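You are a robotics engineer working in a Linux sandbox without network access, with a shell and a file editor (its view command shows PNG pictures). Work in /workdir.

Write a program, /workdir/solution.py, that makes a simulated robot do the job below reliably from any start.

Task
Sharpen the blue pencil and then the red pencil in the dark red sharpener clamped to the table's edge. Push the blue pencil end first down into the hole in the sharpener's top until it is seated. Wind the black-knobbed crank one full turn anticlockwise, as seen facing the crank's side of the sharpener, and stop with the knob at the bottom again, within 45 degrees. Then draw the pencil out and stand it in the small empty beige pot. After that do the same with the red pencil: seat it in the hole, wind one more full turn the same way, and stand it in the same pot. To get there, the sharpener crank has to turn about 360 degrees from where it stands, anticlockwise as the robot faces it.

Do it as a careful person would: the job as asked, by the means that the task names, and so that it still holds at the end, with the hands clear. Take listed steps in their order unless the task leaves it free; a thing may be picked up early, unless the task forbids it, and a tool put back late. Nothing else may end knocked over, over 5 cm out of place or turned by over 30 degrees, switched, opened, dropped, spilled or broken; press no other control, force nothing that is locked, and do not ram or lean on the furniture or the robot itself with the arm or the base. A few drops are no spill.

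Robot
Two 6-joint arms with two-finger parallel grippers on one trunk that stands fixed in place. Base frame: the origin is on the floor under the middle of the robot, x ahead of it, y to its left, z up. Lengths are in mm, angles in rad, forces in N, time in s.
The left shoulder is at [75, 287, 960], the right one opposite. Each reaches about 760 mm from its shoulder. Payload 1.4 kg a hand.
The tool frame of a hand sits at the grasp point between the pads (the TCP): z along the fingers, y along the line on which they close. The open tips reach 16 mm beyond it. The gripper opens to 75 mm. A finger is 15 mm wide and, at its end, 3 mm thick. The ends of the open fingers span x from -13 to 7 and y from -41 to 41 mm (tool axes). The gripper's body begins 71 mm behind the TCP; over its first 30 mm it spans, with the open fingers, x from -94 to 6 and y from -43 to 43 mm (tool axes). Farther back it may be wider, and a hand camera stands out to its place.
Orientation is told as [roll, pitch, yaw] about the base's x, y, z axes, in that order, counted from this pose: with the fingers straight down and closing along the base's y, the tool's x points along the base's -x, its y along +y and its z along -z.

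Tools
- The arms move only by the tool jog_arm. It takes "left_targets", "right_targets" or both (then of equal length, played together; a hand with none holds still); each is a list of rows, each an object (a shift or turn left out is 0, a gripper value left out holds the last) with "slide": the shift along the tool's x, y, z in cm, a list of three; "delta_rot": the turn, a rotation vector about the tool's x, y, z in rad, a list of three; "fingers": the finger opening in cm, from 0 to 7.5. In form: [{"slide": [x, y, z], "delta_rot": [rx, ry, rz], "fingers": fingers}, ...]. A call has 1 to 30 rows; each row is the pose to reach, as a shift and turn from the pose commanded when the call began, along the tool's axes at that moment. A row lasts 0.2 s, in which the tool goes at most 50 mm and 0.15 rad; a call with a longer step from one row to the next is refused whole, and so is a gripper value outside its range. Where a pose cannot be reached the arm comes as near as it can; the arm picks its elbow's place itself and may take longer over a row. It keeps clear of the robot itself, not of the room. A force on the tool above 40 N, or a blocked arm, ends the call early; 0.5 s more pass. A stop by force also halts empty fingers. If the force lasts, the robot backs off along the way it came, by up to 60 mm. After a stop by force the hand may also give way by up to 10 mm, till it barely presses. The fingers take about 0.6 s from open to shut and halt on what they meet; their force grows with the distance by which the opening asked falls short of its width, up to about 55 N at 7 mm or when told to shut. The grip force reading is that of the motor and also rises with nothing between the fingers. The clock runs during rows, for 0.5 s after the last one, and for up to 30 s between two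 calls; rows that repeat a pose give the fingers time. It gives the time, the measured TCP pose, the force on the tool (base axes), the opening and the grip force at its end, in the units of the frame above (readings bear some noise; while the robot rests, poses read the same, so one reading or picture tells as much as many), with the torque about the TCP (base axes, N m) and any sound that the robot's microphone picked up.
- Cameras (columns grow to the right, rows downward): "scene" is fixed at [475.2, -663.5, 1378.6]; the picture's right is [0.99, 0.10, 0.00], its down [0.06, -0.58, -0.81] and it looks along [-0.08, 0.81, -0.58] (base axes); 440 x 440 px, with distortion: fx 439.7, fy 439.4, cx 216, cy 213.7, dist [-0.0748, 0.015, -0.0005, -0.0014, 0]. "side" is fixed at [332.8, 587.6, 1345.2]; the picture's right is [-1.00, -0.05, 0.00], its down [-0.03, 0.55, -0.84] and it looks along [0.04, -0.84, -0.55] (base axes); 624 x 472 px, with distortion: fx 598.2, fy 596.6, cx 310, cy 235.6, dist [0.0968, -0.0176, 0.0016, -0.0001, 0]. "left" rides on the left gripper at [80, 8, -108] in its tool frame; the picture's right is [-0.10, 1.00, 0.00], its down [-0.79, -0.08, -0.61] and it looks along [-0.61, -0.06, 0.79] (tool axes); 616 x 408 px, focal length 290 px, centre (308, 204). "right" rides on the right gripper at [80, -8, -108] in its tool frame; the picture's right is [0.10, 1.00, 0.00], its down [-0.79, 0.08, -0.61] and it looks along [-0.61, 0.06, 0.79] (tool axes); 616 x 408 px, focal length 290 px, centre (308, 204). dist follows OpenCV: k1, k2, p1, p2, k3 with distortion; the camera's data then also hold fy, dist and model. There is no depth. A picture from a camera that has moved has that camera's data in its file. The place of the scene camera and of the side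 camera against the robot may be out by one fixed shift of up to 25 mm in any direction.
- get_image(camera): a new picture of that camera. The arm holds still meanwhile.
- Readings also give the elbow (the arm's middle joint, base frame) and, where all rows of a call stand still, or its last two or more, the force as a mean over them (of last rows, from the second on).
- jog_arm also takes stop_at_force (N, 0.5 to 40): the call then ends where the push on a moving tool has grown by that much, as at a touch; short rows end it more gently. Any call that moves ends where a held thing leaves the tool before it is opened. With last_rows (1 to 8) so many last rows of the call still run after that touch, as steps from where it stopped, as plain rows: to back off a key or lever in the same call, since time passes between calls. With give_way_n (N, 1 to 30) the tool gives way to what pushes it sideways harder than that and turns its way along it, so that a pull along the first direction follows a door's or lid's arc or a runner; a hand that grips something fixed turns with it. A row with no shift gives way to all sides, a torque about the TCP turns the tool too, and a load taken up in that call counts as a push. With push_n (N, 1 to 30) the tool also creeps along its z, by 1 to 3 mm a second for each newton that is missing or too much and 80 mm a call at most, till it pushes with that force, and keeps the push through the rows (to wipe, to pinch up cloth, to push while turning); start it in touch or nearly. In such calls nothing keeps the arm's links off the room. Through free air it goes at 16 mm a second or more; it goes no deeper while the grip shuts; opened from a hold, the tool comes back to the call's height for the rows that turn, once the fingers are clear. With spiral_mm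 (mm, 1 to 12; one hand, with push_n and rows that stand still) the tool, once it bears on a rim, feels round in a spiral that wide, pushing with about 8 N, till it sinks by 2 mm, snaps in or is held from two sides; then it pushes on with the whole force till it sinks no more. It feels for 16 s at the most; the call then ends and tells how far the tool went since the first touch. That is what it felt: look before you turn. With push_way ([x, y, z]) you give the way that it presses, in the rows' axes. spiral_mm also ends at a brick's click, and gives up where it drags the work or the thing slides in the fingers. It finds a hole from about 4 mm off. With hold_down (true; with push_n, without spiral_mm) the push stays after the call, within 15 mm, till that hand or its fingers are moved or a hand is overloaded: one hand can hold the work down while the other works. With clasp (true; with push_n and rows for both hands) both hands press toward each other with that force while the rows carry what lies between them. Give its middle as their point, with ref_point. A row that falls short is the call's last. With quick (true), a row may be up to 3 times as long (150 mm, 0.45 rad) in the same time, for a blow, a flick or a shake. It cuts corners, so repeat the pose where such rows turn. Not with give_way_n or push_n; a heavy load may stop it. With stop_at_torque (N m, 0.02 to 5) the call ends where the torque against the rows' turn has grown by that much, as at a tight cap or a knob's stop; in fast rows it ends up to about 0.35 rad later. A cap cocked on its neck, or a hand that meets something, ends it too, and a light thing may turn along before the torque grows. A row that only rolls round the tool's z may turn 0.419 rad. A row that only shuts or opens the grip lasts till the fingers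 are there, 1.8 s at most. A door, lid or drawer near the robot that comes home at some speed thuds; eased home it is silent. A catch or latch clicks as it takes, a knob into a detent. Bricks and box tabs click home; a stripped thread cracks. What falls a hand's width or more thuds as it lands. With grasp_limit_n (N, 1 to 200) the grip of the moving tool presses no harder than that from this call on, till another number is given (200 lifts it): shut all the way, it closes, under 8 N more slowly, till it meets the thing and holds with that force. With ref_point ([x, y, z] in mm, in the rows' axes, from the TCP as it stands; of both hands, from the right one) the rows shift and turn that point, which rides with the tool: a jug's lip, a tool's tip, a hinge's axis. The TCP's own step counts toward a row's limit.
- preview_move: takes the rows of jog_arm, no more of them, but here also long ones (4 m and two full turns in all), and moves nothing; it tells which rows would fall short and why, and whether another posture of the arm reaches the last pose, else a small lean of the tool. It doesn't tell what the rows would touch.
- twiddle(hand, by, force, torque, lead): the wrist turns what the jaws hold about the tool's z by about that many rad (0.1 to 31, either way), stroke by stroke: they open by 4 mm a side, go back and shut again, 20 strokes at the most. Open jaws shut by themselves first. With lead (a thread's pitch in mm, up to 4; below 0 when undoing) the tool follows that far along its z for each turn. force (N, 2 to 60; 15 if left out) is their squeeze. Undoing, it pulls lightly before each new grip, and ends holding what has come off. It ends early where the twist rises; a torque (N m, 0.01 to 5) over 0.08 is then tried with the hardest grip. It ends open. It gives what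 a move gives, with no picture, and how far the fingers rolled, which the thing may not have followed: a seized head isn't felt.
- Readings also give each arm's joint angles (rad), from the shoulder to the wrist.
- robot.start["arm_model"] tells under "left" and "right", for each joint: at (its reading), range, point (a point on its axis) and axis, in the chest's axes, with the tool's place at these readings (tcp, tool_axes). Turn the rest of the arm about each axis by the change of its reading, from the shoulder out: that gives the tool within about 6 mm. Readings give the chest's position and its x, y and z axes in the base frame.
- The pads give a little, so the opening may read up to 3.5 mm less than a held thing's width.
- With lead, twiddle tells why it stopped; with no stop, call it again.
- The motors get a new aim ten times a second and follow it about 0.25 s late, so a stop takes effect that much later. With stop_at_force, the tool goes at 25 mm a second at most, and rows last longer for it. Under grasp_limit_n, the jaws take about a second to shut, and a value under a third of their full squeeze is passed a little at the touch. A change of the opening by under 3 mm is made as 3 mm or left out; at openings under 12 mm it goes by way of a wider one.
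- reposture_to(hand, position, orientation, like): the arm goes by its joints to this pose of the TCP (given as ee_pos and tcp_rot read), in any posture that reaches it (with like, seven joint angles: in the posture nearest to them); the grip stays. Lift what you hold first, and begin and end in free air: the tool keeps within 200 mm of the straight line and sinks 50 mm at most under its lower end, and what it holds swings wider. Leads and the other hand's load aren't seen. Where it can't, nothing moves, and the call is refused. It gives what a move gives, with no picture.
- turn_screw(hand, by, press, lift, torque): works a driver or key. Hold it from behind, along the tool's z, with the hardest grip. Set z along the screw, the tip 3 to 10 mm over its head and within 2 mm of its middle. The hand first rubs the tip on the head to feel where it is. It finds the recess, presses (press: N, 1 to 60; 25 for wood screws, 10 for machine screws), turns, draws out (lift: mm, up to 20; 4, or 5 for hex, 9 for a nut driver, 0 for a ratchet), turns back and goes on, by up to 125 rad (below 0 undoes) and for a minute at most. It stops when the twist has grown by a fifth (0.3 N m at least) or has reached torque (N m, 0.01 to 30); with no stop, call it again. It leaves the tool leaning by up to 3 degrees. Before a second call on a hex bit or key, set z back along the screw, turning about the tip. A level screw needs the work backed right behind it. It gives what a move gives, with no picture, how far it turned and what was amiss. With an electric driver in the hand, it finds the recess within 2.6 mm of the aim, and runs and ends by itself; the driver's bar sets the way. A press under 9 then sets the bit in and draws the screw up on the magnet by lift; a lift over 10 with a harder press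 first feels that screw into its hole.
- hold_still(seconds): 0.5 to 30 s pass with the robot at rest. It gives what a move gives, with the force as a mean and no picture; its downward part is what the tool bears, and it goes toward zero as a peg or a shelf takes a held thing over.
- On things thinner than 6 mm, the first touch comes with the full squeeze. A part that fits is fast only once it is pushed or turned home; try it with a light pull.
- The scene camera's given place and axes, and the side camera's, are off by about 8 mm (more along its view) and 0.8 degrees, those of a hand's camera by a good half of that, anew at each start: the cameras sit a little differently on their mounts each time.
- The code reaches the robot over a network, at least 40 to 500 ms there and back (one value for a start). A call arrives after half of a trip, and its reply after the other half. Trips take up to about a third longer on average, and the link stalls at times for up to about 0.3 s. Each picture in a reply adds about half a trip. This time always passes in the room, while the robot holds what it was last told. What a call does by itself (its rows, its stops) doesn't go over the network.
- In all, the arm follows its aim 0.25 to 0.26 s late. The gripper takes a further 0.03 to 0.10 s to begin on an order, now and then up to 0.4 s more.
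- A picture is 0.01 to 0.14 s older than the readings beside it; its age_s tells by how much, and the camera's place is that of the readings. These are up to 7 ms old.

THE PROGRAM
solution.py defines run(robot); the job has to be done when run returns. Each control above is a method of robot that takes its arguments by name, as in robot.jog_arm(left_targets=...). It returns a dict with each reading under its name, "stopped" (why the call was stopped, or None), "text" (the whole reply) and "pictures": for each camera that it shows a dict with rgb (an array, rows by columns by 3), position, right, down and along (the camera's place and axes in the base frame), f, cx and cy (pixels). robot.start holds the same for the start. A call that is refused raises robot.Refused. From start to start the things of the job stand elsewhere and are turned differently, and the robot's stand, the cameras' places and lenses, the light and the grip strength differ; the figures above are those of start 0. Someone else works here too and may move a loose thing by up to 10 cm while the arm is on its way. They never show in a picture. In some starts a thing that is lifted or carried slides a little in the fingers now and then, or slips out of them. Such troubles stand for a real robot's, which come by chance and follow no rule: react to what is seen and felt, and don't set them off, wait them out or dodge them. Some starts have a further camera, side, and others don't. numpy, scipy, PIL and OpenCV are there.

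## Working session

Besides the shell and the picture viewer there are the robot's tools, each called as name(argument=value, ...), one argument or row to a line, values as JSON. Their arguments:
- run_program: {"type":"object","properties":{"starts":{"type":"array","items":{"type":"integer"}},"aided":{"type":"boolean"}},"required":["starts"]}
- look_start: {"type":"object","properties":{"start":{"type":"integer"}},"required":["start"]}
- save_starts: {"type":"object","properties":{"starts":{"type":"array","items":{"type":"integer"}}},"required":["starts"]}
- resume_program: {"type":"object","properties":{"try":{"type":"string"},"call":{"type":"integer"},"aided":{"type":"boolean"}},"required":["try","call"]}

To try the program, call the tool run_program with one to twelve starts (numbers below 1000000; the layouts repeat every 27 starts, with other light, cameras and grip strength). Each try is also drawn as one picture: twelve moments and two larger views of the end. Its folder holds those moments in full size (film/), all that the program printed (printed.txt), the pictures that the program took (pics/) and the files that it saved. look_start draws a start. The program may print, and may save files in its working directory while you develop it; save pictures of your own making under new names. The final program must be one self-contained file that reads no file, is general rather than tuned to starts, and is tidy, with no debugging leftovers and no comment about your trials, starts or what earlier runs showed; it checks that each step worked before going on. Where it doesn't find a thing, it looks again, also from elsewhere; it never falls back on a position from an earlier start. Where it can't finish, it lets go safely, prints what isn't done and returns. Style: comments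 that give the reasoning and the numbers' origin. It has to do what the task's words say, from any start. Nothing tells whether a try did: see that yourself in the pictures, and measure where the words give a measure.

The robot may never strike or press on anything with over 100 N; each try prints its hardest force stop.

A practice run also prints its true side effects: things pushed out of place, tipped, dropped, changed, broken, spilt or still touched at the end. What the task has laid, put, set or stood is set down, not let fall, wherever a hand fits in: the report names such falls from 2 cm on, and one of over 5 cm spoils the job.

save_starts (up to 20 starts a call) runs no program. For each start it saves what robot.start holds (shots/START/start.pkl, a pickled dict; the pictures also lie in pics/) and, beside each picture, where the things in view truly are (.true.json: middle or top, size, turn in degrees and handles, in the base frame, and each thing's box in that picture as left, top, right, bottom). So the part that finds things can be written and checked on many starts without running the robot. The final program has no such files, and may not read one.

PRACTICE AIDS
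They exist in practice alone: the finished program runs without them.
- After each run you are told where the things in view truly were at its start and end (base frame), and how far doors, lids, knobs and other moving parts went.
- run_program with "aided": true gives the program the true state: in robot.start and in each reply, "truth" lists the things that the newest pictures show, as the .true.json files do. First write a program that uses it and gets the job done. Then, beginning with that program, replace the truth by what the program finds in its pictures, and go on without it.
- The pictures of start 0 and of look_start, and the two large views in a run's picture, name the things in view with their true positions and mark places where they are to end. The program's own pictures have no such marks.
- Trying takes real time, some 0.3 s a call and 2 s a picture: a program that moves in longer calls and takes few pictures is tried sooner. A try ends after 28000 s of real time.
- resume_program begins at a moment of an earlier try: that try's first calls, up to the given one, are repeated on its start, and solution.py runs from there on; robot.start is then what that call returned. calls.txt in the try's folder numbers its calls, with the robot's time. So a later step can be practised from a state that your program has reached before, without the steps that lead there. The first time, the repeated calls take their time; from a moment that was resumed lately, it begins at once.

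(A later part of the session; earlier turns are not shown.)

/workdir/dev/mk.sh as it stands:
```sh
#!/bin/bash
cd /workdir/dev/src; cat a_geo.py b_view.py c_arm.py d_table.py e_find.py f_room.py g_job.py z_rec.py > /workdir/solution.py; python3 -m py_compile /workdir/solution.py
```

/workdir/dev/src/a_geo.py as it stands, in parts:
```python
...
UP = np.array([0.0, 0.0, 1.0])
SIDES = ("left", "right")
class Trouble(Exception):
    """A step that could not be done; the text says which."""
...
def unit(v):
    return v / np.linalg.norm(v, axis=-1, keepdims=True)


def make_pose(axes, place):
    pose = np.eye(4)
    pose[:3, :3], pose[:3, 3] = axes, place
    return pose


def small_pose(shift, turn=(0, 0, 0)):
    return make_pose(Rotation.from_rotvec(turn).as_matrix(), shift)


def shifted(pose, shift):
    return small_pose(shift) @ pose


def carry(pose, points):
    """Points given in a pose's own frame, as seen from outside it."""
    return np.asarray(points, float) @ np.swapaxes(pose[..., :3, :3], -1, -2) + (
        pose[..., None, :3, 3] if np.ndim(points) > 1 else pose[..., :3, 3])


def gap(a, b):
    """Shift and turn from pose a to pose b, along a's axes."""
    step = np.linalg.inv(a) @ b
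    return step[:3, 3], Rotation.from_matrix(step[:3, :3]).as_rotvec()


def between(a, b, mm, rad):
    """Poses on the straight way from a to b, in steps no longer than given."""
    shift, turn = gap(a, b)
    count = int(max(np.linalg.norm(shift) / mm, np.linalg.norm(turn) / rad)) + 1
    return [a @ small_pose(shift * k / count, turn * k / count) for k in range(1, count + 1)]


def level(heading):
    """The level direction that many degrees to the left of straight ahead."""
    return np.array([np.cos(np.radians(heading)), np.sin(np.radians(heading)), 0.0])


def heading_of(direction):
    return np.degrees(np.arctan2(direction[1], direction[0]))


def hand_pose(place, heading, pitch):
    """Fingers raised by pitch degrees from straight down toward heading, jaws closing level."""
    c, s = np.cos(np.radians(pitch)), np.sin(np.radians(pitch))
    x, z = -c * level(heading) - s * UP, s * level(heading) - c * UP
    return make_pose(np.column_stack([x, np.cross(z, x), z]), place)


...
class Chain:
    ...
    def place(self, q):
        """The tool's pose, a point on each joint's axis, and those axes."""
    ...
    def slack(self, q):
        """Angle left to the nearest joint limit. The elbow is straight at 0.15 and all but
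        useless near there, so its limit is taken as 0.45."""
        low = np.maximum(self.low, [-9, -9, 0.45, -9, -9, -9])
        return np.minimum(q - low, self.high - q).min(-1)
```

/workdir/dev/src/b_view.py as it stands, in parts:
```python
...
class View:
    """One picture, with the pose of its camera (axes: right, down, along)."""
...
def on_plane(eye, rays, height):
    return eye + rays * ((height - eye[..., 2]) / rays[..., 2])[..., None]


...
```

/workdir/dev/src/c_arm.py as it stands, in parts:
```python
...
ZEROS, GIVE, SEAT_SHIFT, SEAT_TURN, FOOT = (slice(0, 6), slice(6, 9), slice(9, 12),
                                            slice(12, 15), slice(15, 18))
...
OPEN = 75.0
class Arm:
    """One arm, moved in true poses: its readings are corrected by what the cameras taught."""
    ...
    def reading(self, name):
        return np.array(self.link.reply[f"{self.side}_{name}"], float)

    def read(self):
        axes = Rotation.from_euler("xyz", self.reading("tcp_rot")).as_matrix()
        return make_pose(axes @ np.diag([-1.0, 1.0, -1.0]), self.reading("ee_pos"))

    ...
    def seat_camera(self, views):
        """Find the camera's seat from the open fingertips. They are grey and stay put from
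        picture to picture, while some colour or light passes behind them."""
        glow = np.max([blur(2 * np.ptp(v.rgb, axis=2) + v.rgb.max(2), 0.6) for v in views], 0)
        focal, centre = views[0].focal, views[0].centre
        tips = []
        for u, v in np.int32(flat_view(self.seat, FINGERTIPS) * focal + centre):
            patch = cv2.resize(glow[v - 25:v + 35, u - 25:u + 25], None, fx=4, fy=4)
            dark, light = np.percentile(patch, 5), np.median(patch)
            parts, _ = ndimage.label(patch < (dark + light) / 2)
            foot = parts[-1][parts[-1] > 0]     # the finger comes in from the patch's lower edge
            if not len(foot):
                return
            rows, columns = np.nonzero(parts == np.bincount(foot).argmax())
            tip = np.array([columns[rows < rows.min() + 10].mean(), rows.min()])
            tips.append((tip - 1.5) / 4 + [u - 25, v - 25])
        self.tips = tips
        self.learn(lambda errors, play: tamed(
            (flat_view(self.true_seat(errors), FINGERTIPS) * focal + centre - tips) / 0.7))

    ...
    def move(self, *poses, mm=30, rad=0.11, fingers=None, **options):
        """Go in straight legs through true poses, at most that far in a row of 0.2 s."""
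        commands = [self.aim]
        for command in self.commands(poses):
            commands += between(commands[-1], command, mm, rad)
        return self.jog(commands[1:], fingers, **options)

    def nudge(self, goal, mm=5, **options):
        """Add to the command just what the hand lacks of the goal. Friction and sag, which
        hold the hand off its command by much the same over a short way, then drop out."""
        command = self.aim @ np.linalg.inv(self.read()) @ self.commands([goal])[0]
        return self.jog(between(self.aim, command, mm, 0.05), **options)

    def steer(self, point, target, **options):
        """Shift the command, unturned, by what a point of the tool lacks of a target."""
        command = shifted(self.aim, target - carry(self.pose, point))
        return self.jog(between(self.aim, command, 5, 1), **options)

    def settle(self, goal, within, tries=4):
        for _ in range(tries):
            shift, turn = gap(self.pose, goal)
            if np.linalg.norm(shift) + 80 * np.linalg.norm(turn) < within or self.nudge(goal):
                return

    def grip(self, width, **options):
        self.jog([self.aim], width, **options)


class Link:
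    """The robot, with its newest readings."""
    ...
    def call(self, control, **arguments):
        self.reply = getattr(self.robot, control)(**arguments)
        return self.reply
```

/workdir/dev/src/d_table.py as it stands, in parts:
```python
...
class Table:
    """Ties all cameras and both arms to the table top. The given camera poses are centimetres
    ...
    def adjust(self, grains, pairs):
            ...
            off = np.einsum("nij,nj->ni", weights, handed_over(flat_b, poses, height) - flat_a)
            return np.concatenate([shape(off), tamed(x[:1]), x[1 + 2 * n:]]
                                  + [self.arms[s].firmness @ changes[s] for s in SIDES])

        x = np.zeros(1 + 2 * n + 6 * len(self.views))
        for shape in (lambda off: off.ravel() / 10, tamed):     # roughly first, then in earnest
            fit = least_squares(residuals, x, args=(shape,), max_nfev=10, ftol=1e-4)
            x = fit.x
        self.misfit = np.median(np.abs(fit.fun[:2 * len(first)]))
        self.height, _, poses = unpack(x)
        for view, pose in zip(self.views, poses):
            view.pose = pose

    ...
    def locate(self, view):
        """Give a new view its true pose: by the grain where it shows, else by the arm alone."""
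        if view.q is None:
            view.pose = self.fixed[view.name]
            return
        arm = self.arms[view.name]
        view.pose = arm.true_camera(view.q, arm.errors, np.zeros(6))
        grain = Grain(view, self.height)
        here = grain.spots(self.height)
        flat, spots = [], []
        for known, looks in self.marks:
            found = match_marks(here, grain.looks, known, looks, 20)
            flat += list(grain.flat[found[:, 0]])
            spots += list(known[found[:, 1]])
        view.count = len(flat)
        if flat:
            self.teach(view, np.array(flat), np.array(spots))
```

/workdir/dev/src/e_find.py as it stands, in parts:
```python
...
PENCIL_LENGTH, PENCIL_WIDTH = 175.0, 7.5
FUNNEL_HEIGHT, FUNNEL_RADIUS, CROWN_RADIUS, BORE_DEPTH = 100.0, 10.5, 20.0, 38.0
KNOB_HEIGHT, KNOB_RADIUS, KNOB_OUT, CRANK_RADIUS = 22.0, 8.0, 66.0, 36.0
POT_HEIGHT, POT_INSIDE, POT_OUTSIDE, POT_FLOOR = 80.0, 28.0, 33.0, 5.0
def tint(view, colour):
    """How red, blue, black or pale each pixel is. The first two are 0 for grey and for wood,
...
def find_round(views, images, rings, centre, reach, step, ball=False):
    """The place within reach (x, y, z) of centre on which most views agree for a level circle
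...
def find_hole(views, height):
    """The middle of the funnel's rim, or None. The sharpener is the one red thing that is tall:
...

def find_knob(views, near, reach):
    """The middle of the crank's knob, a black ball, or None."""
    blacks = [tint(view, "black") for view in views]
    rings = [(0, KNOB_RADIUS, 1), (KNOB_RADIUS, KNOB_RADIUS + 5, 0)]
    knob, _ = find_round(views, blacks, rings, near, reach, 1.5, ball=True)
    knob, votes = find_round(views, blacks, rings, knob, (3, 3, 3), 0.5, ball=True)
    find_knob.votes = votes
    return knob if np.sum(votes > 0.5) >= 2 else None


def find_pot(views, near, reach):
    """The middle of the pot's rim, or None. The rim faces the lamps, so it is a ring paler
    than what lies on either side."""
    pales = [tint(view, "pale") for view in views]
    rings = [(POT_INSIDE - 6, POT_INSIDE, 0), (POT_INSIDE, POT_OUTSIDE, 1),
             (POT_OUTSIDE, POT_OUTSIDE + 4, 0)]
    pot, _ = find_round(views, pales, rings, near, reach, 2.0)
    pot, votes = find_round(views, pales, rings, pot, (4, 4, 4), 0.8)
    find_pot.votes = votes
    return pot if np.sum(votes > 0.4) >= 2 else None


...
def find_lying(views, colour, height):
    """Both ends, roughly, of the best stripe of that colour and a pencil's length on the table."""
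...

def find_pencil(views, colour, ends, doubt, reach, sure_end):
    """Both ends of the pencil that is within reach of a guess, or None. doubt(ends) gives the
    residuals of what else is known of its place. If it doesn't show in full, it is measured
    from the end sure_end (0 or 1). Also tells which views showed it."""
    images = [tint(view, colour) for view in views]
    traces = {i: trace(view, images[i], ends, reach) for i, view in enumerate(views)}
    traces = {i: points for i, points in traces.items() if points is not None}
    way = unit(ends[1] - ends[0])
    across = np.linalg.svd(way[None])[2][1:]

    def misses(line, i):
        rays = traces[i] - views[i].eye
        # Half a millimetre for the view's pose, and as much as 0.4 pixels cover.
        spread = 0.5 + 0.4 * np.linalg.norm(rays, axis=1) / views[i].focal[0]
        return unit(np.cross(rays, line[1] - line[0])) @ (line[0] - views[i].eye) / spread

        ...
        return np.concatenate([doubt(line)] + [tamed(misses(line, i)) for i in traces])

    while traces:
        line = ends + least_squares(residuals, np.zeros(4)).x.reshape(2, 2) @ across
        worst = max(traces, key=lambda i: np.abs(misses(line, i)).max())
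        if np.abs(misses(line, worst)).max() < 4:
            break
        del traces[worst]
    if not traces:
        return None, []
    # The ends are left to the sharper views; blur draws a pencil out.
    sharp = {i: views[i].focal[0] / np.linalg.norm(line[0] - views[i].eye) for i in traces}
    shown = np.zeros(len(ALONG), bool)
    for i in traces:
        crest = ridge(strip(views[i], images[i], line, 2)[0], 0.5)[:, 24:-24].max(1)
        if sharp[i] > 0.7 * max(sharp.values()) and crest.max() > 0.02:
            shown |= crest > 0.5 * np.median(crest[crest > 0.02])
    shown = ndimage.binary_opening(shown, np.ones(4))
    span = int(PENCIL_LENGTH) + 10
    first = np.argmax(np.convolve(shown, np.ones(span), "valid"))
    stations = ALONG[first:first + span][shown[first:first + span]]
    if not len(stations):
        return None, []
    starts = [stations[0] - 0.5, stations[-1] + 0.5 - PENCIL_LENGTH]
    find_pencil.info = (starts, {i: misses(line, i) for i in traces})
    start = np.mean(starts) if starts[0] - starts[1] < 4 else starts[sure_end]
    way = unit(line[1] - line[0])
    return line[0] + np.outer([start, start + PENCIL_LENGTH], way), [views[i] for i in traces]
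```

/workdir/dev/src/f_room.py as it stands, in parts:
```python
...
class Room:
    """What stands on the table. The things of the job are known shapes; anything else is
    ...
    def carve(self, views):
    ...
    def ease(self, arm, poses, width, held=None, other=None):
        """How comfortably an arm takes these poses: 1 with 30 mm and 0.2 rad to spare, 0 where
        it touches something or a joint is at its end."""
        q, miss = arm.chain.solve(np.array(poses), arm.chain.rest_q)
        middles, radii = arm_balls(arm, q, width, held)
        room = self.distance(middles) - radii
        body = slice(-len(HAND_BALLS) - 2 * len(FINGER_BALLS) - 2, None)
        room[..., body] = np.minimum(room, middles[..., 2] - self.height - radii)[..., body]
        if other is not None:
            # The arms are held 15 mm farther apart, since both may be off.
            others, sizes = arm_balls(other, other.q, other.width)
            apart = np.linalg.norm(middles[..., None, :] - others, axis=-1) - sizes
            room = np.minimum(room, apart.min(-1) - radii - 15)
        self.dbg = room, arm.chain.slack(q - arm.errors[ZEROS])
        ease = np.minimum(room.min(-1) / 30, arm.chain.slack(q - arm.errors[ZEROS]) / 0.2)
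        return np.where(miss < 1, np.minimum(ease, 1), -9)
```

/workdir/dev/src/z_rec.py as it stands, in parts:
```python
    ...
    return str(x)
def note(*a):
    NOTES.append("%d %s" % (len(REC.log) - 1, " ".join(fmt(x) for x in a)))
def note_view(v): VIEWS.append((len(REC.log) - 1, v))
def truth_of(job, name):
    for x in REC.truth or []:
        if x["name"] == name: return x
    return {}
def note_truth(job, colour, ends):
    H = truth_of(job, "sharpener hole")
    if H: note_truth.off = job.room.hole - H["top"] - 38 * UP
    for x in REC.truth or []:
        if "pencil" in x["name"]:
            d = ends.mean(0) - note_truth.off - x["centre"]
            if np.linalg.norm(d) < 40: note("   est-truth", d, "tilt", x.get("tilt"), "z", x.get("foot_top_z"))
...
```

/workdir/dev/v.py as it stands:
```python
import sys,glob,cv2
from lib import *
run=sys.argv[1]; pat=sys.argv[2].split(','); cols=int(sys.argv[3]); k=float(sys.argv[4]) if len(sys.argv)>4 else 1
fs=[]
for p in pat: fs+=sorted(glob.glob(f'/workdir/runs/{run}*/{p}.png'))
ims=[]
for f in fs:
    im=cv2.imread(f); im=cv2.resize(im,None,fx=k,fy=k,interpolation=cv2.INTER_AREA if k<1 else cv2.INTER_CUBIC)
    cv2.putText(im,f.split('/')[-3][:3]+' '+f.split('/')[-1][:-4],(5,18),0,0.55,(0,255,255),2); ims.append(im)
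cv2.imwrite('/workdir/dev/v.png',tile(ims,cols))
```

View /workdir/runs/008_start6/film.png

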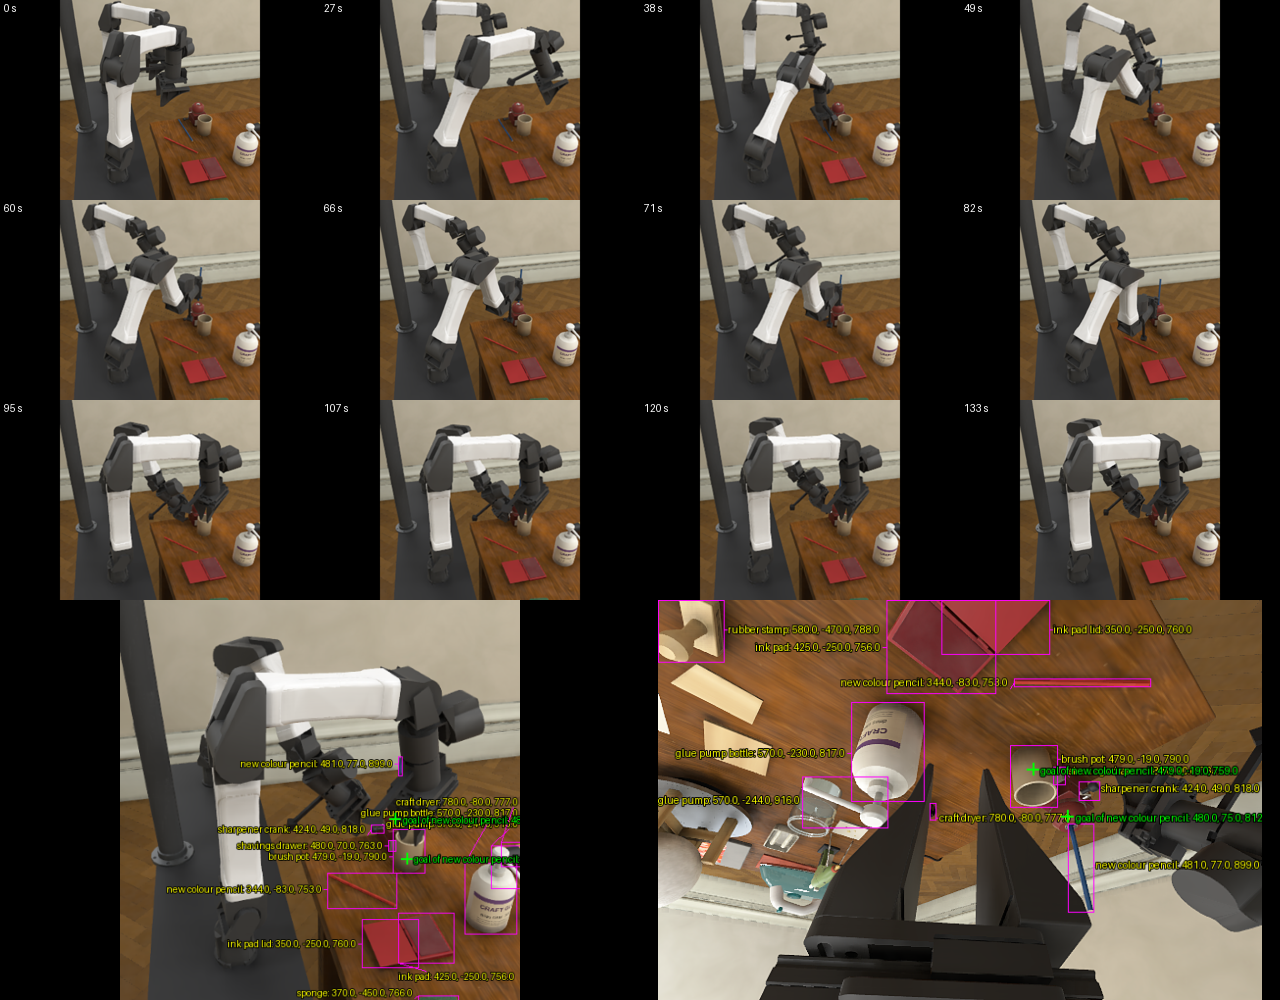

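```bash
cd /workdir/dev; python3 v.py 008 "pics/064_left,pics/065_right,pics/073_left,pics/074_right,pics/083_left,pics/087_left" 2 1
```

```text
(no output)
```

View /workdir/dev/v.png

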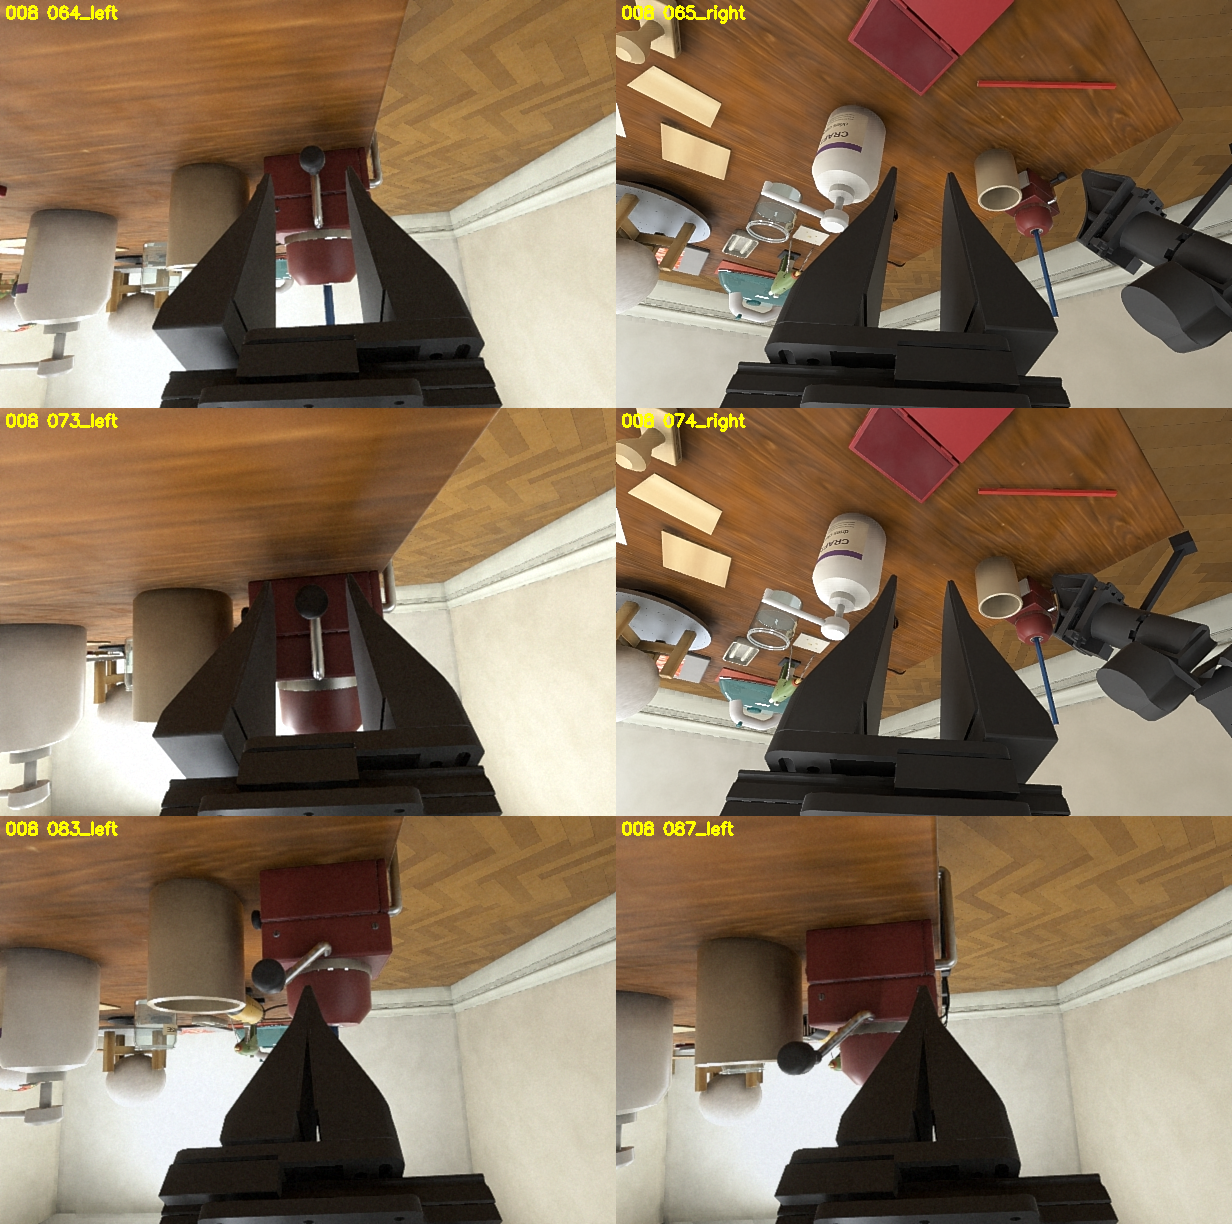

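```bash
cd /workdir/dev/src; cp g_job.py ../g_job_old.py
python3 - <<'E'
import re
s=open('e_find.py').read()
old=s[s.index('def find_knob'):s.index('def find_pot')]
new='''def find_knob(views, near, reach):
    """The middle of the crank's knob, a black ball, or None. A single view is enough where
    the reach leaves no play along its line of sight."""
    blacks = [tint(view, "black") for view in views]
    rings = [(0, KNOB_RADIUS, 1), (KNOB_RADIUS, KNOB_RADIUS + 5, 0)]
    knob, _ = find_round(views, blacks, rings, near, reach, 1.5, ball=True)
    knob, votes = find_round(views, blacks, rings, knob, np.minimum(reach, 3), 0.5, ball=True)
    note("   knob votes", votes)
    return knob if np.sum(votes > 0.5) >= min(2, len(views)) else None


'''
s=s.replace(old,new)
s=s.replace("    find_pot.votes = votes\n",'    note("   pot votes", votes)\n')
s=s.replace("    find_pencil.info = (starts, {i: misses(line, i) for i in traces})\n",'    note("   pencil", colour, starts, {views[i].name + str(i): misses(line, i) for i in traces})\n')
old=s[s.index('def find_pencil'):s.index('    images = [tint(view, colour)')]
new='''def find_pencil(views, colour, ends, doubt, reach, sure_end, witnesses=1, least=30):
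    """Both ends of the pencil that is within reach of a guess, or None. doubt(ends) gives the
    residuals of what else is known of its place. So many witnesses among the views must agree
    on it and show that much of its length; if not all, it is measured from the end sure_end."""
'''
s=s.replace(old,new)
s=s.replace("""    if not traces:
        return None, []
""","""    if len(traces) < witnesses:
        return None
""")
s=s.replace("""    if not len(stations):
        return None, []
""","""    if len(stations) < least:
        return None
""")
s=s.replace("""    way = unit(line[1] - line[0])
    return line[0] + np.outer([start, start + PENCIL_LENGTH], way), [views[i] for i in traces]
""","""    return line[0] + np.outer([start, start + PENCIL_LENGTH], unit(line[1] - line[0]))
""")
open('e_find.py','w').write(s)
s=open('c_arm.py').read()
s=s.replace("        self.tips = tips\n","")
s=s.replace('''        self.reply = getattr(self.robot, control)(**arguments)
        return self.reply
''','''        try:
            self.reply = getattr(self.robot, control)(**arguments)
        except self.robot.Refused as why:
            raise Trouble(f"the robot refused {control}: {why}") from why
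        return self.reply
''')
open('c_arm.py','w').write(s)
s=open('d_table.py').read()
s=s.replace("        self.misfit = np.median(np.abs(fit.fun[:2 * len(first)]))\n","").replace("        view.count = len(flat)\n","")
open('d_table.py','w').write(s)
s=open('f_room.py').read()
s=s.replace("        self.dbg = room, arm.chain.slack(q - arm.errors[ZEROS])\n","        self.dbg = room, arm.chain.slack(q - arm.errors[ZEROS])  # dev\n")
open('f_room.py','w').write(s)
E
cat > g_job.py <<'E'
# ---------------------------------------------------------------- the job

# Hand poses (place, heading, pitch) that show the near part of the table from four sides.
SURVEY = [{"left": ([370, 130, 1000], -25, 20), "right": ([370, -130, 1000], 25, 20)},
          {"left": ([480, 200, 1000], -75, 25), "right": ([490, -150, 1020], -10, 28)}]
# Where an idle hand waits, out of the other's way and with the work in view.
ASIDE = {"left": ([360, 260, 1020], -45, 15), "right": ([360, -270, 1020], 35, 15)}
HEADINGS = np.arange(-120.0, 121, 10)
HOVER = 60.0        # mm short of a grip, from where the hand's camera sees 150 mm round it
NARROW = 24.0       # mm: an opening that takes a pencil with 8 mm to spare on either side
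WIDE = 40.0         # mm: the same for the knob, or for a pencil that is free to sway
EMPTY = 3.0         # mm: shut jaws read less only with nothing in them (the pads give 3.5 mm)
PAD = np.array([-3.0, 0.0, 2.0])    # the middle of the pads (tool axes)
STROKE = 60.0       # degrees of crank for one grip: the wrist can roll about 90 there


def bring(held, tip, way, heading):
    """The hand's pose that puts a held pencil's lower end at tip and points it along way."""
    own = unit(held[1] - held[0])
    axes = hand_pose(np.zeros(3), heading, np.degrees(np.arctan2(-own[0], -own[2])))[:3, :3]
    turn = np.cross(axes @ own, way)
    turn *= np.arctan2(np.linalg.norm(turn), axes @ own @ way) / (np.linalg.norm(turn) + 1e-9)
    axes = Rotation.from_rotvec(turn).as_matrix() @ axes
    return make_pose(axes, tip - axes @ held[0])


def in_hand(pose, ends):
    return carry(np.linalg.inv(pose), ends)


def backed(pose, mm):
    return pose @ small_pose([0, 0, -mm])


def off_middle(ends, mouth):
    """By how much (x, y) an upright pencil's line passes the middle of a level opening."""
    return (on_plane(ends[0], ends[1] - ends[0], mouth[2]) - mouth)[:2]


def inside(ends, mouth, radius, depth):
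    """Whether a pencil goes through an opening and ends at least that far below it."""
    return (ends[1, 2] > mouth[2] and ends[0, 2] < mouth[2] - depth
            and np.linalg.norm(off_middle(ends, mouth)) < radius)


class Job:
    def __init__(self, robot):
        self.robot, self.link = robot, Link(robot)
        self.arms = {side: Arm(self.link, side) for side in SIDES}
        self.fixed = [name for name in robot.start["pictures"] if name not in SIDES]
        self.table = self.room = None
        self.angle = 0.0        # degrees that the crank has been wound
        self.sharp = set()      # the colours that have had their turn

    def other(self, arm):
        return self.arms[SIDES[arm.side == "left"]]

    # ---- looking

    def view(self, name, data):
        view = View(name, data)
        if name in SIDES:
            view.q = self.arms[name].q
        if self.table:
            self.table.locate(view)
        note_view(view)
        return view

    def look(self, *names):
        return [self.view(name, self.robot.get_image(camera=name)["pictures"][name])
                for name in names]

    def survey(self):
        views = [self.view(name, data) for name, data in self.robot.start["pictures"].items()]
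        for stop in SURVEY:
            for side in SIDES:
                self.arms[side].move(hand_pose(*stop[side]))
            views += self.look(*SIDES)
        for side in SIDES:
            self.arms[side].seat_camera([view for view in views if view.name == side])
        self.table = Table(views, self.arms)
        height = self.table.height
        hole = find_hole(views, height)
        pot = find_pot(views, np.array([575, -75, height + POT_HEIGHT]), (330, 430, 4))
        if hole is None or pot is None:
            raise Trouble("the sharpener or the pot was not found")
        knob = find_knob(views, hole + [-KNOB_OUT, 0, KNOB_HEIGHT - FUNNEL_HEIGHT], (12, 35, 9))
        if knob is None:
            raise Trouble("the crank's knob was not found")
        pencils = {colour: self.see_lying(colour, views) for colour in ("blue", "red")}
        self.room = Room(views, height, hole, knob, pot,
                         {colour: ends for colour, ends in pencils.items() if ends is not None})
        note("survey", height, hole, knob - hole, pot, pencils)

    def see_lying(self, colour, views):
        guess = find_lying(views, colour, self.table.height)
        return find_pencil(views, colour, guess, lambda ends: ends[:, 2] - guess[:, 2], 15, 1,
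                           witnesses=2, least=0.7 * PENCIL_LENGTH)

    def see_standing(self, colour, views, mouth, depth, play):
        """The pencil that stands with that much play (mm) in an opening, or None."""
        ends = mouth + np.outer([-depth, PENCIL_LENGTH - depth], UP)

        def doubt(ends):
            return np.concatenate([off_middle(ends, mouth) / play,
                                   (ends[1] - mouth)[:2] / (4 * play)])

        for reach in (15 + 2.5 * play, 10):
            ends = find_pencil(views, colour, ends, doubt, reach, 1, witnesses=2)
            if ends is None:
                return None
        note("standing", ends[0] - mouth, off_middle(ends, mouth), ends[1] - mouth)
        note_truth(self, colour, ends)
        return ends if inside(ends, mouth, play + 5, 5) else None

    def see_in_hole(self, colour, views):
        return self.see_standing(colour, views, self.room.hole, BORE_DEPTH, 2)

    def see_in_pot(self, colour, views):
        return self.see_standing(colour, views, self.room.pot, POT_HEIGHT - POT_FLOOR,
                                 POT_INSIDE - PENCIL_WIDTH / 2)

    def see_pot(self, views):
        """Find the pot anew, as someone may have moved it by 100 mm. Tells how far it went."""
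        pot = find_pot(views, self.room.pot, (110, 110, 0))
        if pot is None:
            raise Trouble("the pot was not seen")
        moved = (pot - self.room.pot) * [1, 1, 0]
        for ends in self.room.pencils.values():
            ends += moved * inside(ends, self.room.pot, POT_OUTSIDE, 0)
        self.room.pot = self.room.pot + moved
        note("pot", moved)
        return np.linalg.norm(moved)

    def see_held(self, arm, colour, views, reach, sure_end=0):
        """Measure the pencil in a hand. It lies between the pads, but may have slid and swung.
        Tells how far its lower end is from where it was thought to be."""
        pose, held = arm.pose, arm.held

        def doubt(ends):
            ends = in_hand(pose, ends)
            swing = (ends - held)[:, [0, 2]] / [[30], [15]]
            return np.concatenate([ends[:, 1] / [6, 3], swing.ravel()])

        for reach in (reach, 70):
            ends = find_pencil(views, colour, carry(pose, held), doubt, reach, sure_end)
            if ends is not None:
                arm.held = in_hand(pose, ends)
                note("held", (arm.held - held).ravel(), "tip", ends[0], "top", ends[1] - ends[0])
                note_truth(self, colour, ends)
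                return np.linalg.norm(arm.held[0] - held[0])
        raise Trouble(f"the {colour} pencil was not seen in the hand")

    def search(self, colour):
        """Find a pencil that isn't where it was, from more and more sides."""
        views = []
        for stop in [ASIDE] + SURVEY:
            for side in sorted(SIDES, key=lambda side: -self.arms[side].pose[2, 3]):
                self.travel(self.arms[side], hand_pose(*stop[side]), OPEN)
            views += self.look(*SIDES) + (self.look(*self.fixed) if stop is ASIDE else [])
            for see in (self.see_in_hole, self.see_in_pot, self.see_lying):
                ends = see(colour, views)
                if ends is not None:
                    self.room.pencils[colour] = ends
                    self.room.carve(views)
                    note("found", see.__name__, ends.ravel())
                    return
        raise Trouble(f"the {colour} pencil was not found")

    # ---- moving about

    def travel(self, arm, goal, fingers=None):
        """Take a hand to a pose through free air, by the first way that has room to spare."""
        start, width = arm.pose, max(arm.width, fingers or 0)
        aside = hand_pose(*ASIDE[arm.side])

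        def raised(pose, rise):
            return shifted(pose, UP * max(0, min(start[2, 3], goal[2, 3]) + rise - pose[2, 3]))

        routes = [[goal]]
        routes += [[raised(start, rise), raised(goal, rise), goal] for rise in (50, 100, 160, 220)]
        routes += [[raised(start, rise), aside, raised(goal, rise), goal] for rise in (60, 150)]
        eases = []
        for route in routes:
            poses = [start]
            for pose in route:
                poses += between(poses[-1], pose, 15, 0.1)
            ease = self.room.ease(arm, poses, width, arm.held, self.other(arm))
            # Near its two ends a route can't be roomier than they are.
            steps = 0.25 * np.arange(len(poses))
            asked = np.minimum(0.8, np.minimum(ease[0] + steps, ease[-1] + steps[::-1]) - 0.25)
            eases.append(np.min(ease - asked))
            if eases[-1] >= 0:
                break
        note("travel", arm.side, np.array(eases) * 10, "ends", ease[0], ease[-1])
        if max(eases) < -0.6:
            raise Trouble(f"the {arm.side} hand found no free way")
        stopped = arm.move(*routes[np.argmax(eases)], fingers=fingers)
        if stopped:
            raise Trouble(f"the {arm.side} hand was stopped on its way: {stopped}")

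    def step_aside(self, arm):
        aside = hand_pose(*ASIDE[arm.side])
        if np.linalg.norm(gap(arm.pose, aside)[0]) > 25:
            self.travel(arm, aside)

    def watch(self, arm, target, heading):
        """Place an empty hand so that what stands at target shows between its open fingers,
        looking as nearly along heading as it can."""
        poses, scores = [], []
        for turn, back in itertools.product(HEADINGS, (100, 140, 190, 260)):
            poses.append(hand_pose(target - back * level(turn) + (0.6 * back + 35) * UP, turn, 35))
            scores.append(-abs(turn - heading) / 80 - back / 400)
        ease = self.room.ease(arm, poses, OPEN, other=self.other(arm))
        best = np.argmax(scores + 3 * np.minimum(ease, 0.8))
        note("watch", arm.side, heading, heading_of(poses[best][:3, 2]), ease[best])
        self.travel(arm, poses[best], OPEN)

    # ---- planning

    def ways_in(self, arm, held, colour):
        """The best pose in which a hand can leave a held pencil where it is due next, as
        (merit, ease, lower end, direction, heading)."""
        room = self.room
        if colour in self.sharp:
            # Set down 6 mm off the middle and leaning 10 degrees the same way, a pencil is
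            # 5 mm from the rim, and has all but no way to topple when it is let go.
            floor = room.pot + (POT_FLOOR - POT_HEIGHT) * UP
            lines = [(floor + 6 * level(turn), unit(UP + 0.17 * level(turn)))
                     for turn in range(0, 360, 45)]
            width, rise = WIDE, POT_HEIGHT + 30
        else:
            lines, width, rise = [(room.hole - BORE_DEPTH * UP, UP)], NARROW, BORE_DEPTH + 55
        ways = [(tip, way, heading) for tip, way in lines for heading in HEADINGS]
        poses = np.array([bring(held, *way) for way in ways])
        ease = np.min(room.ease(arm, [poses, shifted(poses, rise * UP), backed(poses, 40)], width), 0)
        tips, leans, headings = map(np.array, zip(*ways))
        # Each hand comes from its own side, so that the other can look on at a right angle.
        merit = ease - abs(headings - (45 if arm.side == "right" else -45)) / 200
        # A pencil that leans away from the robot leaves room for the next, which keeps off it.
        merit += leans[:, 0]
        for ends in room.pencils.values():
            path = tips[:, None] + np.linspace(0, PENCIL_LENGTH, 30)[:, None] * leans[:, None]
            apart = cKDTree(np.linspace(ends[0], ends[1], 60)).query(path)[0].min(1)
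            merit += np.minimum(apart - 2 * PENCIL_WIDTH, 0) / 8
        best = np.argmax(merit)
        return (merit[best], ease[best], *ways[best])

    def choose_grip(self, colour, ends, grips, width):
        """Of grips on a pencil, each as (grasp, pose on the way there, pencil in the hand,
        liking), the one that serves best both here and where the pencil is due next."""
        grasps, nears, holds, likes = map(np.array, zip(*grips))
        plans = []
        for arm in self.arms.values():
            taking = np.min(self.room.ease(arm, [grasps, nears, shifted(grasps, HOVER * UP)], width), 0)
            leaving = {}
            for i in np.argsort(-taking - likes):
                key = tuple(np.round(holds[i, :, ::2].ravel()))
                if key not in leaving and len(leaving) < 16:
                    merit, ease, *_ = leaving[key] = self.ways_in(arm, holds[i], colour)
                    least = min(taking[i], ease)
                    plans.append((least + (taking[i] + ease) / 4 + likes[i] + merit - ease,
                                  least, arm, grasps[i], holds[i]))
            note("plan", arm.side, *[x for x in max([p for p in plans if p[2] is arm], key=lambda p: p[0]) if np.shape(x) in ((), (2, 3)) and x is not arm])
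        _, least, *plan = max(plans, key=lambda plan: plan[0])
        if least < 0:
            raise Trouble(f"no hand can get at the {colour} pencil")
        return plan

    # ---- taking a pencil

    def grips_lying(self, colour, ends):
        """The end that is to go down points to the camera's side: only so can the wrist raise
        it. The grip has to stay above the sharpener's or the pot's mouth."""
        lengths = (125, 140) if colour in self.sharp else (70, 85, 100, 115)
        for lean, roll, length, (tip, top) in itertools.product(
                (-20, -10, 0, 10, 20), (-8, 0, 8), lengths, (ends, ends[::-1])):
            way = unit((top - tip) * [1, 1, 0])
            pose = (small_pose(np.zeros(3), np.radians(roll) * way)
                    @ hand_pose(np.zeros(3), heading_of(way), -lean))
            # The lowest corner of the fingertips, 20 mm wide and 16 mm out, meets the table.
            corners = carry(pose, list(itertools.product((-13, 7), (-10, 10), (16,))))
            pose[:3, 3] = tip + length * way - corners.mean(0)
            pose[2, 3] = self.table.height - corners[:, 2].min()
            like = -abs(lean - 5) / 100 - abs(roll) / 25 - abs(length - 105) / 200
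            yield pose, shifted(pose, HOVER / 2 * UP), in_hand(pose, [tip, top]), like

    def grips_standing(self, ends):
        """35 mm below the top: high above the pot's rim, with some length left to slide."""
        for pitch, heading in itertools.product((15, 30, 45, 60, 75), HEADINGS):
            own = hand_pose(np.zeros(3), 0, pitch)[2, :3]
            held = PAD + np.outer([35 - PENCIL_LENGTH, 35], own)
            pose = bring(held, ends[0], unit(ends[1] - ends[0]), heading)
            yield pose, backed(pose, HOVER), held, -abs(pitch - 35) / 200

    def close_on(self, arm, colour, ends, out):
        """Shut the jaws on a pencil and take it out of its place by that shift."""
        arm.grip(0)
        start = arm.pose
        note("grip", arm.width, arm.reading("grasp_force"), in_hand(start, ends).ravel())
        if EMPTY < arm.width < PENCIL_WIDTH + 2:
            arm.held = in_hand(start, ends) * [1, 0, 1]
        else:
            arm.grip(NARROW)
        arm.move(shifted(start, out), mm=10)
        if arm.held is None or arm.width < EMPTY:
            raise Trouble(f"the {colour} pencil did not come with the hand")

    def pick(self, colour):
        """Take a pencil that lies on the table."""
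        ends = self.room.pencils.pop(colour)
        arm, grasp, held = self.choose_grip(colour, ends, self.grips_lying(colour, ends), NARROW)
        self.step_aside(self.other(arm))
        self.travel(arm, shifted(grasp, HOVER * UP), NARROW)
        for rise in (20, 8):
            guess = carry(grasp, held)
            ends = find_pencil(self.look(arm.side), colour, guess,
                               lambda ends: ends[:, 2] - guess[:, 2], 20, 1)
            if ends is None or np.abs(ends - guess).max() > 15:
                arm.move(shifted(grasp, (HOVER + 20) * UP), mm=15)
                raise Trouble(f"the {colour} pencil is not where it was")
            note("relook", rise, (ends - guess).ravel(), gap(grasp, arm.pose)[0])
            turn = np.radians(heading_of(ends[1] - ends[0]) - heading_of(guess[1] - guess[0]))
            grasp = (small_pose(ends.mean(0) * [1, 1, 0], turn * UP)
                     @ shifted(grasp, -guess.mean(0) * [1, 1, 0]))
            arm.nudge(shifted(grasp, rise * UP), mm=12)
        # The last aim is 3 mm into the table, which the soft arm takes as a touch of a newton.
        for rise in (2, -3):
            arm.steer(np.zeros(3), grasp[:3, 3] + rise * UP, fingers=18)
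        note("down", arm.pose[:3, 3] - grasp[:3, 3], arm.reading("wrist_force"))
        self.close_on(arm, colour, ends, HOVER * UP)

    def draw(self, colour):
        """Take a pencil that stands in the sharpener or the pot, and draw it out along itself."""
        guess = self.room.pencils.pop(colour)
        arm, grasp, held = self.choose_grip(colour, guess, self.grips_standing(guess), WIDE)
        self.room.pencils[colour] = guess       # an obstacle on the way there
        self.step_aside(self.other(arm))
        self.travel(arm, backed(grasp, HOVER), WIDE)
        del self.room.pencils[colour]
        ends = find_pencil(self.look(*SIDES, *self.fixed), colour, guess,
                           lambda ends: ((ends - guess) / [[2], [8]]).ravel(), 20, 1)
        if ends is None:
            raise Trouble(f"the {colour} pencil is not where it stood")
        note("draw", (ends - guess).ravel(), heading_of(grasp[:3, 2]))
        way = unit(ends[1] - ends[0])
        ends -= way * (way @ (ends[0] - guess[0]))      # it still rests on the same floor
        grasp = shifted(grasp, (0.2 * (ends - guess)[0] + 0.8 * (ends - guess)[1]))
        arm.nudge(backed(grasp, 30), mm=12)
        arm.nudge(backed(grasp, 12), mm=8)
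        arm.settle(grasp, 3, 2)
        mouth = self.room.pot if inside(ends, self.room.pot, POT_OUTSIDE, 0) else self.room.hole
        self.close_on(arm, colour, ends, way * (mouth[2] - ends[0, 2] + 45) / way[2])

    # ---- leaving a pencil

    def lower(self, arm, spot, rises):
        """Take the held pencil's lower end down over a spot. Each step makes up for what the
        last one lacked; as the joints all keep their direction, that tracks to a millimetre."""
        for rise in rises:
            stopped = arm.steer(arm.held[0], spot + rise * UP)
            off = carry(arm.pose, arm.held[0]) - spot - rise * UP
            note("   down", rise, off, arm.reading("wrist_force"), arm.width)
            if stopped or off[2] > 14 or arm.width < EMPTY:
                raise Trouble("the pencil did not go down freely")

    def hover(self, arm, colour, rise, angles):
        """Bring a held pencil that high over its place and measure it there, with the other
        hand looking on from those angles. Gives its place, direction and heading, and the views."""
        watcher = self.other(arm)
        _, ease, tip, way, heading = self.ways_in(arm, arm.held, colour)
        note("hover", ease, tip, way, heading)
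        if ease < 0:
            raise Trouble(f"the {arm.side} hand has no room to leave the {colour} pencil")
        self.step_aside(watcher)
        self.travel(arm, bring(arm.held, tip + rise * UP, way, heading))
        views = []
        for angle in angles:
            self.watch(watcher, self.room.pot if colour in self.sharp else self.room.hole,
                       heading + (angle if watcher.side == "right" else -angle))
            views += self.look(watcher.side)
        views += self.look(*self.fixed)
        if self.see_held(arm, colour, views, 30) > 25:
            raise Trouble(f"the {colour} pencil has shifted in the fingers")
        return tip, way, heading, views

    def let_go(self, arm, colour, width, see):
        """Open the hand, draw it back and see that the pencil stands."""
        ends = carry(arm.pose, arm.held)
        arm.grip(width)
        arm.held = None
        arm.move(backed(arm.pose, HOVER + 10), mm=12)
        ends = see(colour, self.look(*SIDES, *self.fixed))
        if ends is None:
            raise Trouble(f"the {colour} pencil was not seen standing where it was left")
        self.room.pencils[colour] = ends

    def seat(self, arm, colour):
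        """Push the held pencil down the sharpener's hole."""
        hole, cameras = self.room.hole, [self.other(arm).side] + self.fixed
        _, _, heading, _ = self.hover(arm, colour, BORE_DEPTH + 55, (110, 55))
        arm.nudge(bring(arm.held, hole + 34 * UP, UP, heading))
        for rises in ((26, 20), (15, 11)):
            self.lower(arm, hole, rises)
            if self.see_held(arm, colour, self.look(*cameras), 10) > 6:
                raise Trouble(f"the {colour} pencil has shifted in the fingers")
        self.lower(arm, hole, (7, 3, -1, -6, -14, -22))
        self.see_held(arm, colour, self.look(*cameras), 20, sure_end=1)
        if not inside(carry(arm.pose, arm.held), hole, 6, 12):
            raise Trouble(f"the {colour} pencil missed the hole")
        # Two aims 6 mm past the bore's floor press the pencil home with a few newtons.
        self.lower(arm, hole, (-30, -BORE_DEPTH, -BORE_DEPTH - 6, -BORE_DEPTH - 6))
        arm.steer(arm.held[0], carry(arm.pose, arm.held[0]) + 6 * UP)
        self.let_go(arm, colour, NARROW, self.see_in_hole)

    def stand_in_pot(self, arm, colour):
        """Set the held pencil down on the pot's floor."""
        depth = POT_HEIGHT - POT_FLOOR
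        tip, way, heading, views = self.hover(arm, colour, depth + 45, (70,))
        if self.see_pot(views + self.look(arm.side)) > 6:
            raise Trouble("the pot is not where it was")
        arm.nudge(bring(arm.held, tip + (depth + 25) * UP, way, heading))
        self.lower(arm, tip, (depth + 12, depth, 55, 30))
        views = self.look(*SIDES, *self.fixed)
        self.see_pot(views)
        if not inside(carry(arm.pose, arm.held), self.room.pot, POT_INSIDE, 0):
            raise Trouble("the pot is not where it was")
        self.lower(arm, tip, (15, 5, -2))
        self.let_go(arm, colour, WIDE, self.see_in_pot)

    def pull_clear(self, arm):
        """Raise a held pencil until its lower end is above the sharpener and the pot."""
        lack = self.room.hole[2] + 45 - carry(arm.pose, arm.held)[:, 2].min()
        if lack > 5:
            arm.move(shifted(arm.pose, lack * UP), mm=10)

    # ---- the crank

    def wind(self, goal):
        """Wind the crank to that many degrees. Its knob doesn't spin, and would roll out of the
        pads if the hand kept its attitude. So the hand turns with the crank, stroke by stroke."""
        room = self.room
        axis = unit((room.knob - room.hole) * [1, 1, 0])        # points at the robot
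        pivot = room.knob + CRANK_RADIUS * UP
        # At 40 degrees of pitch the hand's camera clears the table; 8 mm short of the knob,
        # the fingertips clear the crank's arm.
        attitude = hand_pose(2 * axis, heading_of(-axis), 40) @ small_pose([3, 0, -8])

        def turned(degrees):
            return small_pose(pivot, np.radians(degrees) * axis) @ small_pose(-pivot)

        def on_knob(knob, roll):
            return small_pose(knob, np.radians(roll) * axis) @ attitude

        def angle_of(knob):
            angle = np.degrees(np.arctan2(np.cross(UP, axis) @ (knob - pivot), pivot[2] - knob[2]))
            return self.angle + (angle - self.angle + 180) % 360 - 180

        arm, roll = self.arms["left"], -25
        self.step_aside(self.other(arm))
        knob = carry(turned(self.angle), room.knob)
        self.travel(arm, shifted(backed(on_knob(knob, 0), 50), 20 * UP), 32)
        for _ in range(14):
            arm.move(backed(on_knob(knob, roll), 32), mm=15, rad=0.14)
            seen = find_knob(self.look(arm.side), knob, (0, 24, 24))
            if seen is None or abs(np.linalg.norm(seen - pivot) - CRANK_RADIUS) > 8:
                arm.move(shifted(backed(arm.pose, 30), 20 * UP), mm=15)
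                raise Trouble("the crank's knob was not seen")
            self.angle = angle_of(seen)
            note("knob", self.angle, seen - knob, np.linalg.norm(seen - pivot), truth_of(self, "sharpener crank").get("now"))
            knob, left = seen, goal - self.angle
            if abs(left) < 15:
                break
            grasp = on_knob(knob, roll)
            arm.nudge(backed(grasp, 14), mm=8)
            arm.settle(grasp, 2.5, 2)
            arm.grip(0)
            hold = in_hand(arm.pose, knob)
            note("   grip", arm.width, hold)
            if abs(arm.width - 2 * KNOB_RADIUS) < 4:
                span = left / np.ceil(abs(left) / (STROKE + 8))
                arm.move(*[turned(span * k / 8) @ grasp for k in range(1, 9)], rad=0.14)
                note("   stroke", span, angle_of(carry(arm.pose, hold)) - self.angle, arm.width, np.concatenate(gap(turned(span) @ grasp, arm.pose)), arm.reading("wrist_force"), arm.reading("wrist_torque") * 10)
                self.angle = angle_of(carry(arm.pose, hold))
                knob = carry(turned(self.angle), room.knob)
                arm.move(arm.pose)      # so that the hand doesn't spring on when it opens
            arm.grip(30)
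            arm.move(backed(arm.pose, 32), mm=10)
        arm.move(shifted(backed(arm.pose, 30), 30 * UP), mm=15)
        if abs(goal - self.angle) >= 15:
            raise Trouble("the crank did not go round")

    # ---- the whole

    def advance(self, colour):
        """Do the step that a pencil is due for, going by where it is. True once it is done."""
        room, sharp = self.room, colour in self.sharp
        for arm in self.arms.values():
            if arm.held is not None and arm.width < EMPTY:
                arm.held = None
            if arm.held is not None:
                self.pull_clear(arm)
                (self.stand_in_pot if sharp else self.seat)(arm, colour)
                return False
        ends = room.pencils.get(colour)
        if ends is None:
            self.search(colour)
        elif sharp and inside(ends, room.pot, POT_INSIDE, POT_HEIGHT - POT_FLOOR - 15):
            return True
        elif not sharp and inside(ends, room.hole, FUNNEL_RADIUS, BORE_DEPTH - 6):
            self.wind(360 * (len(self.sharp) + 1))
            self.sharp.add(colour)
        elif ends[1, 2] - ends[0, 2] > PENCIL_LENGTH / 2:
            self.draw(colour)
        else:
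            self.pick(colour)
        return False

    def see_through(self, colour):
        """Five steps do a pencil; the rest of the count is for mending what goes wrong."""
        for _ in range(20):
            try:
                if self.advance(colour):
                    return
            except Trouble as why:
                print(f"Trying again: {why}.")
                note("TROUBLE", why)
                self.troubles = getattr(self, "troubles", 0) + 1  # dev
                if self.troubles > 5: raise  # dev
        raise Trouble(f"the {colour} pencil could not be got through")


def run(robot):
    job = Job(robot)
    job.survey()
    for colour in ("blue", "red"):
        job.see_through(colour)
    for arm in job.arms.values():
        job.step_aside(arm)


E
sed -i 's/^def note(\*a):/def note(*a):\n    if "REC" not in globals(): return/' z_rec.py
cd ..; ./mk.sh; echo ok
```

```text
ok
```

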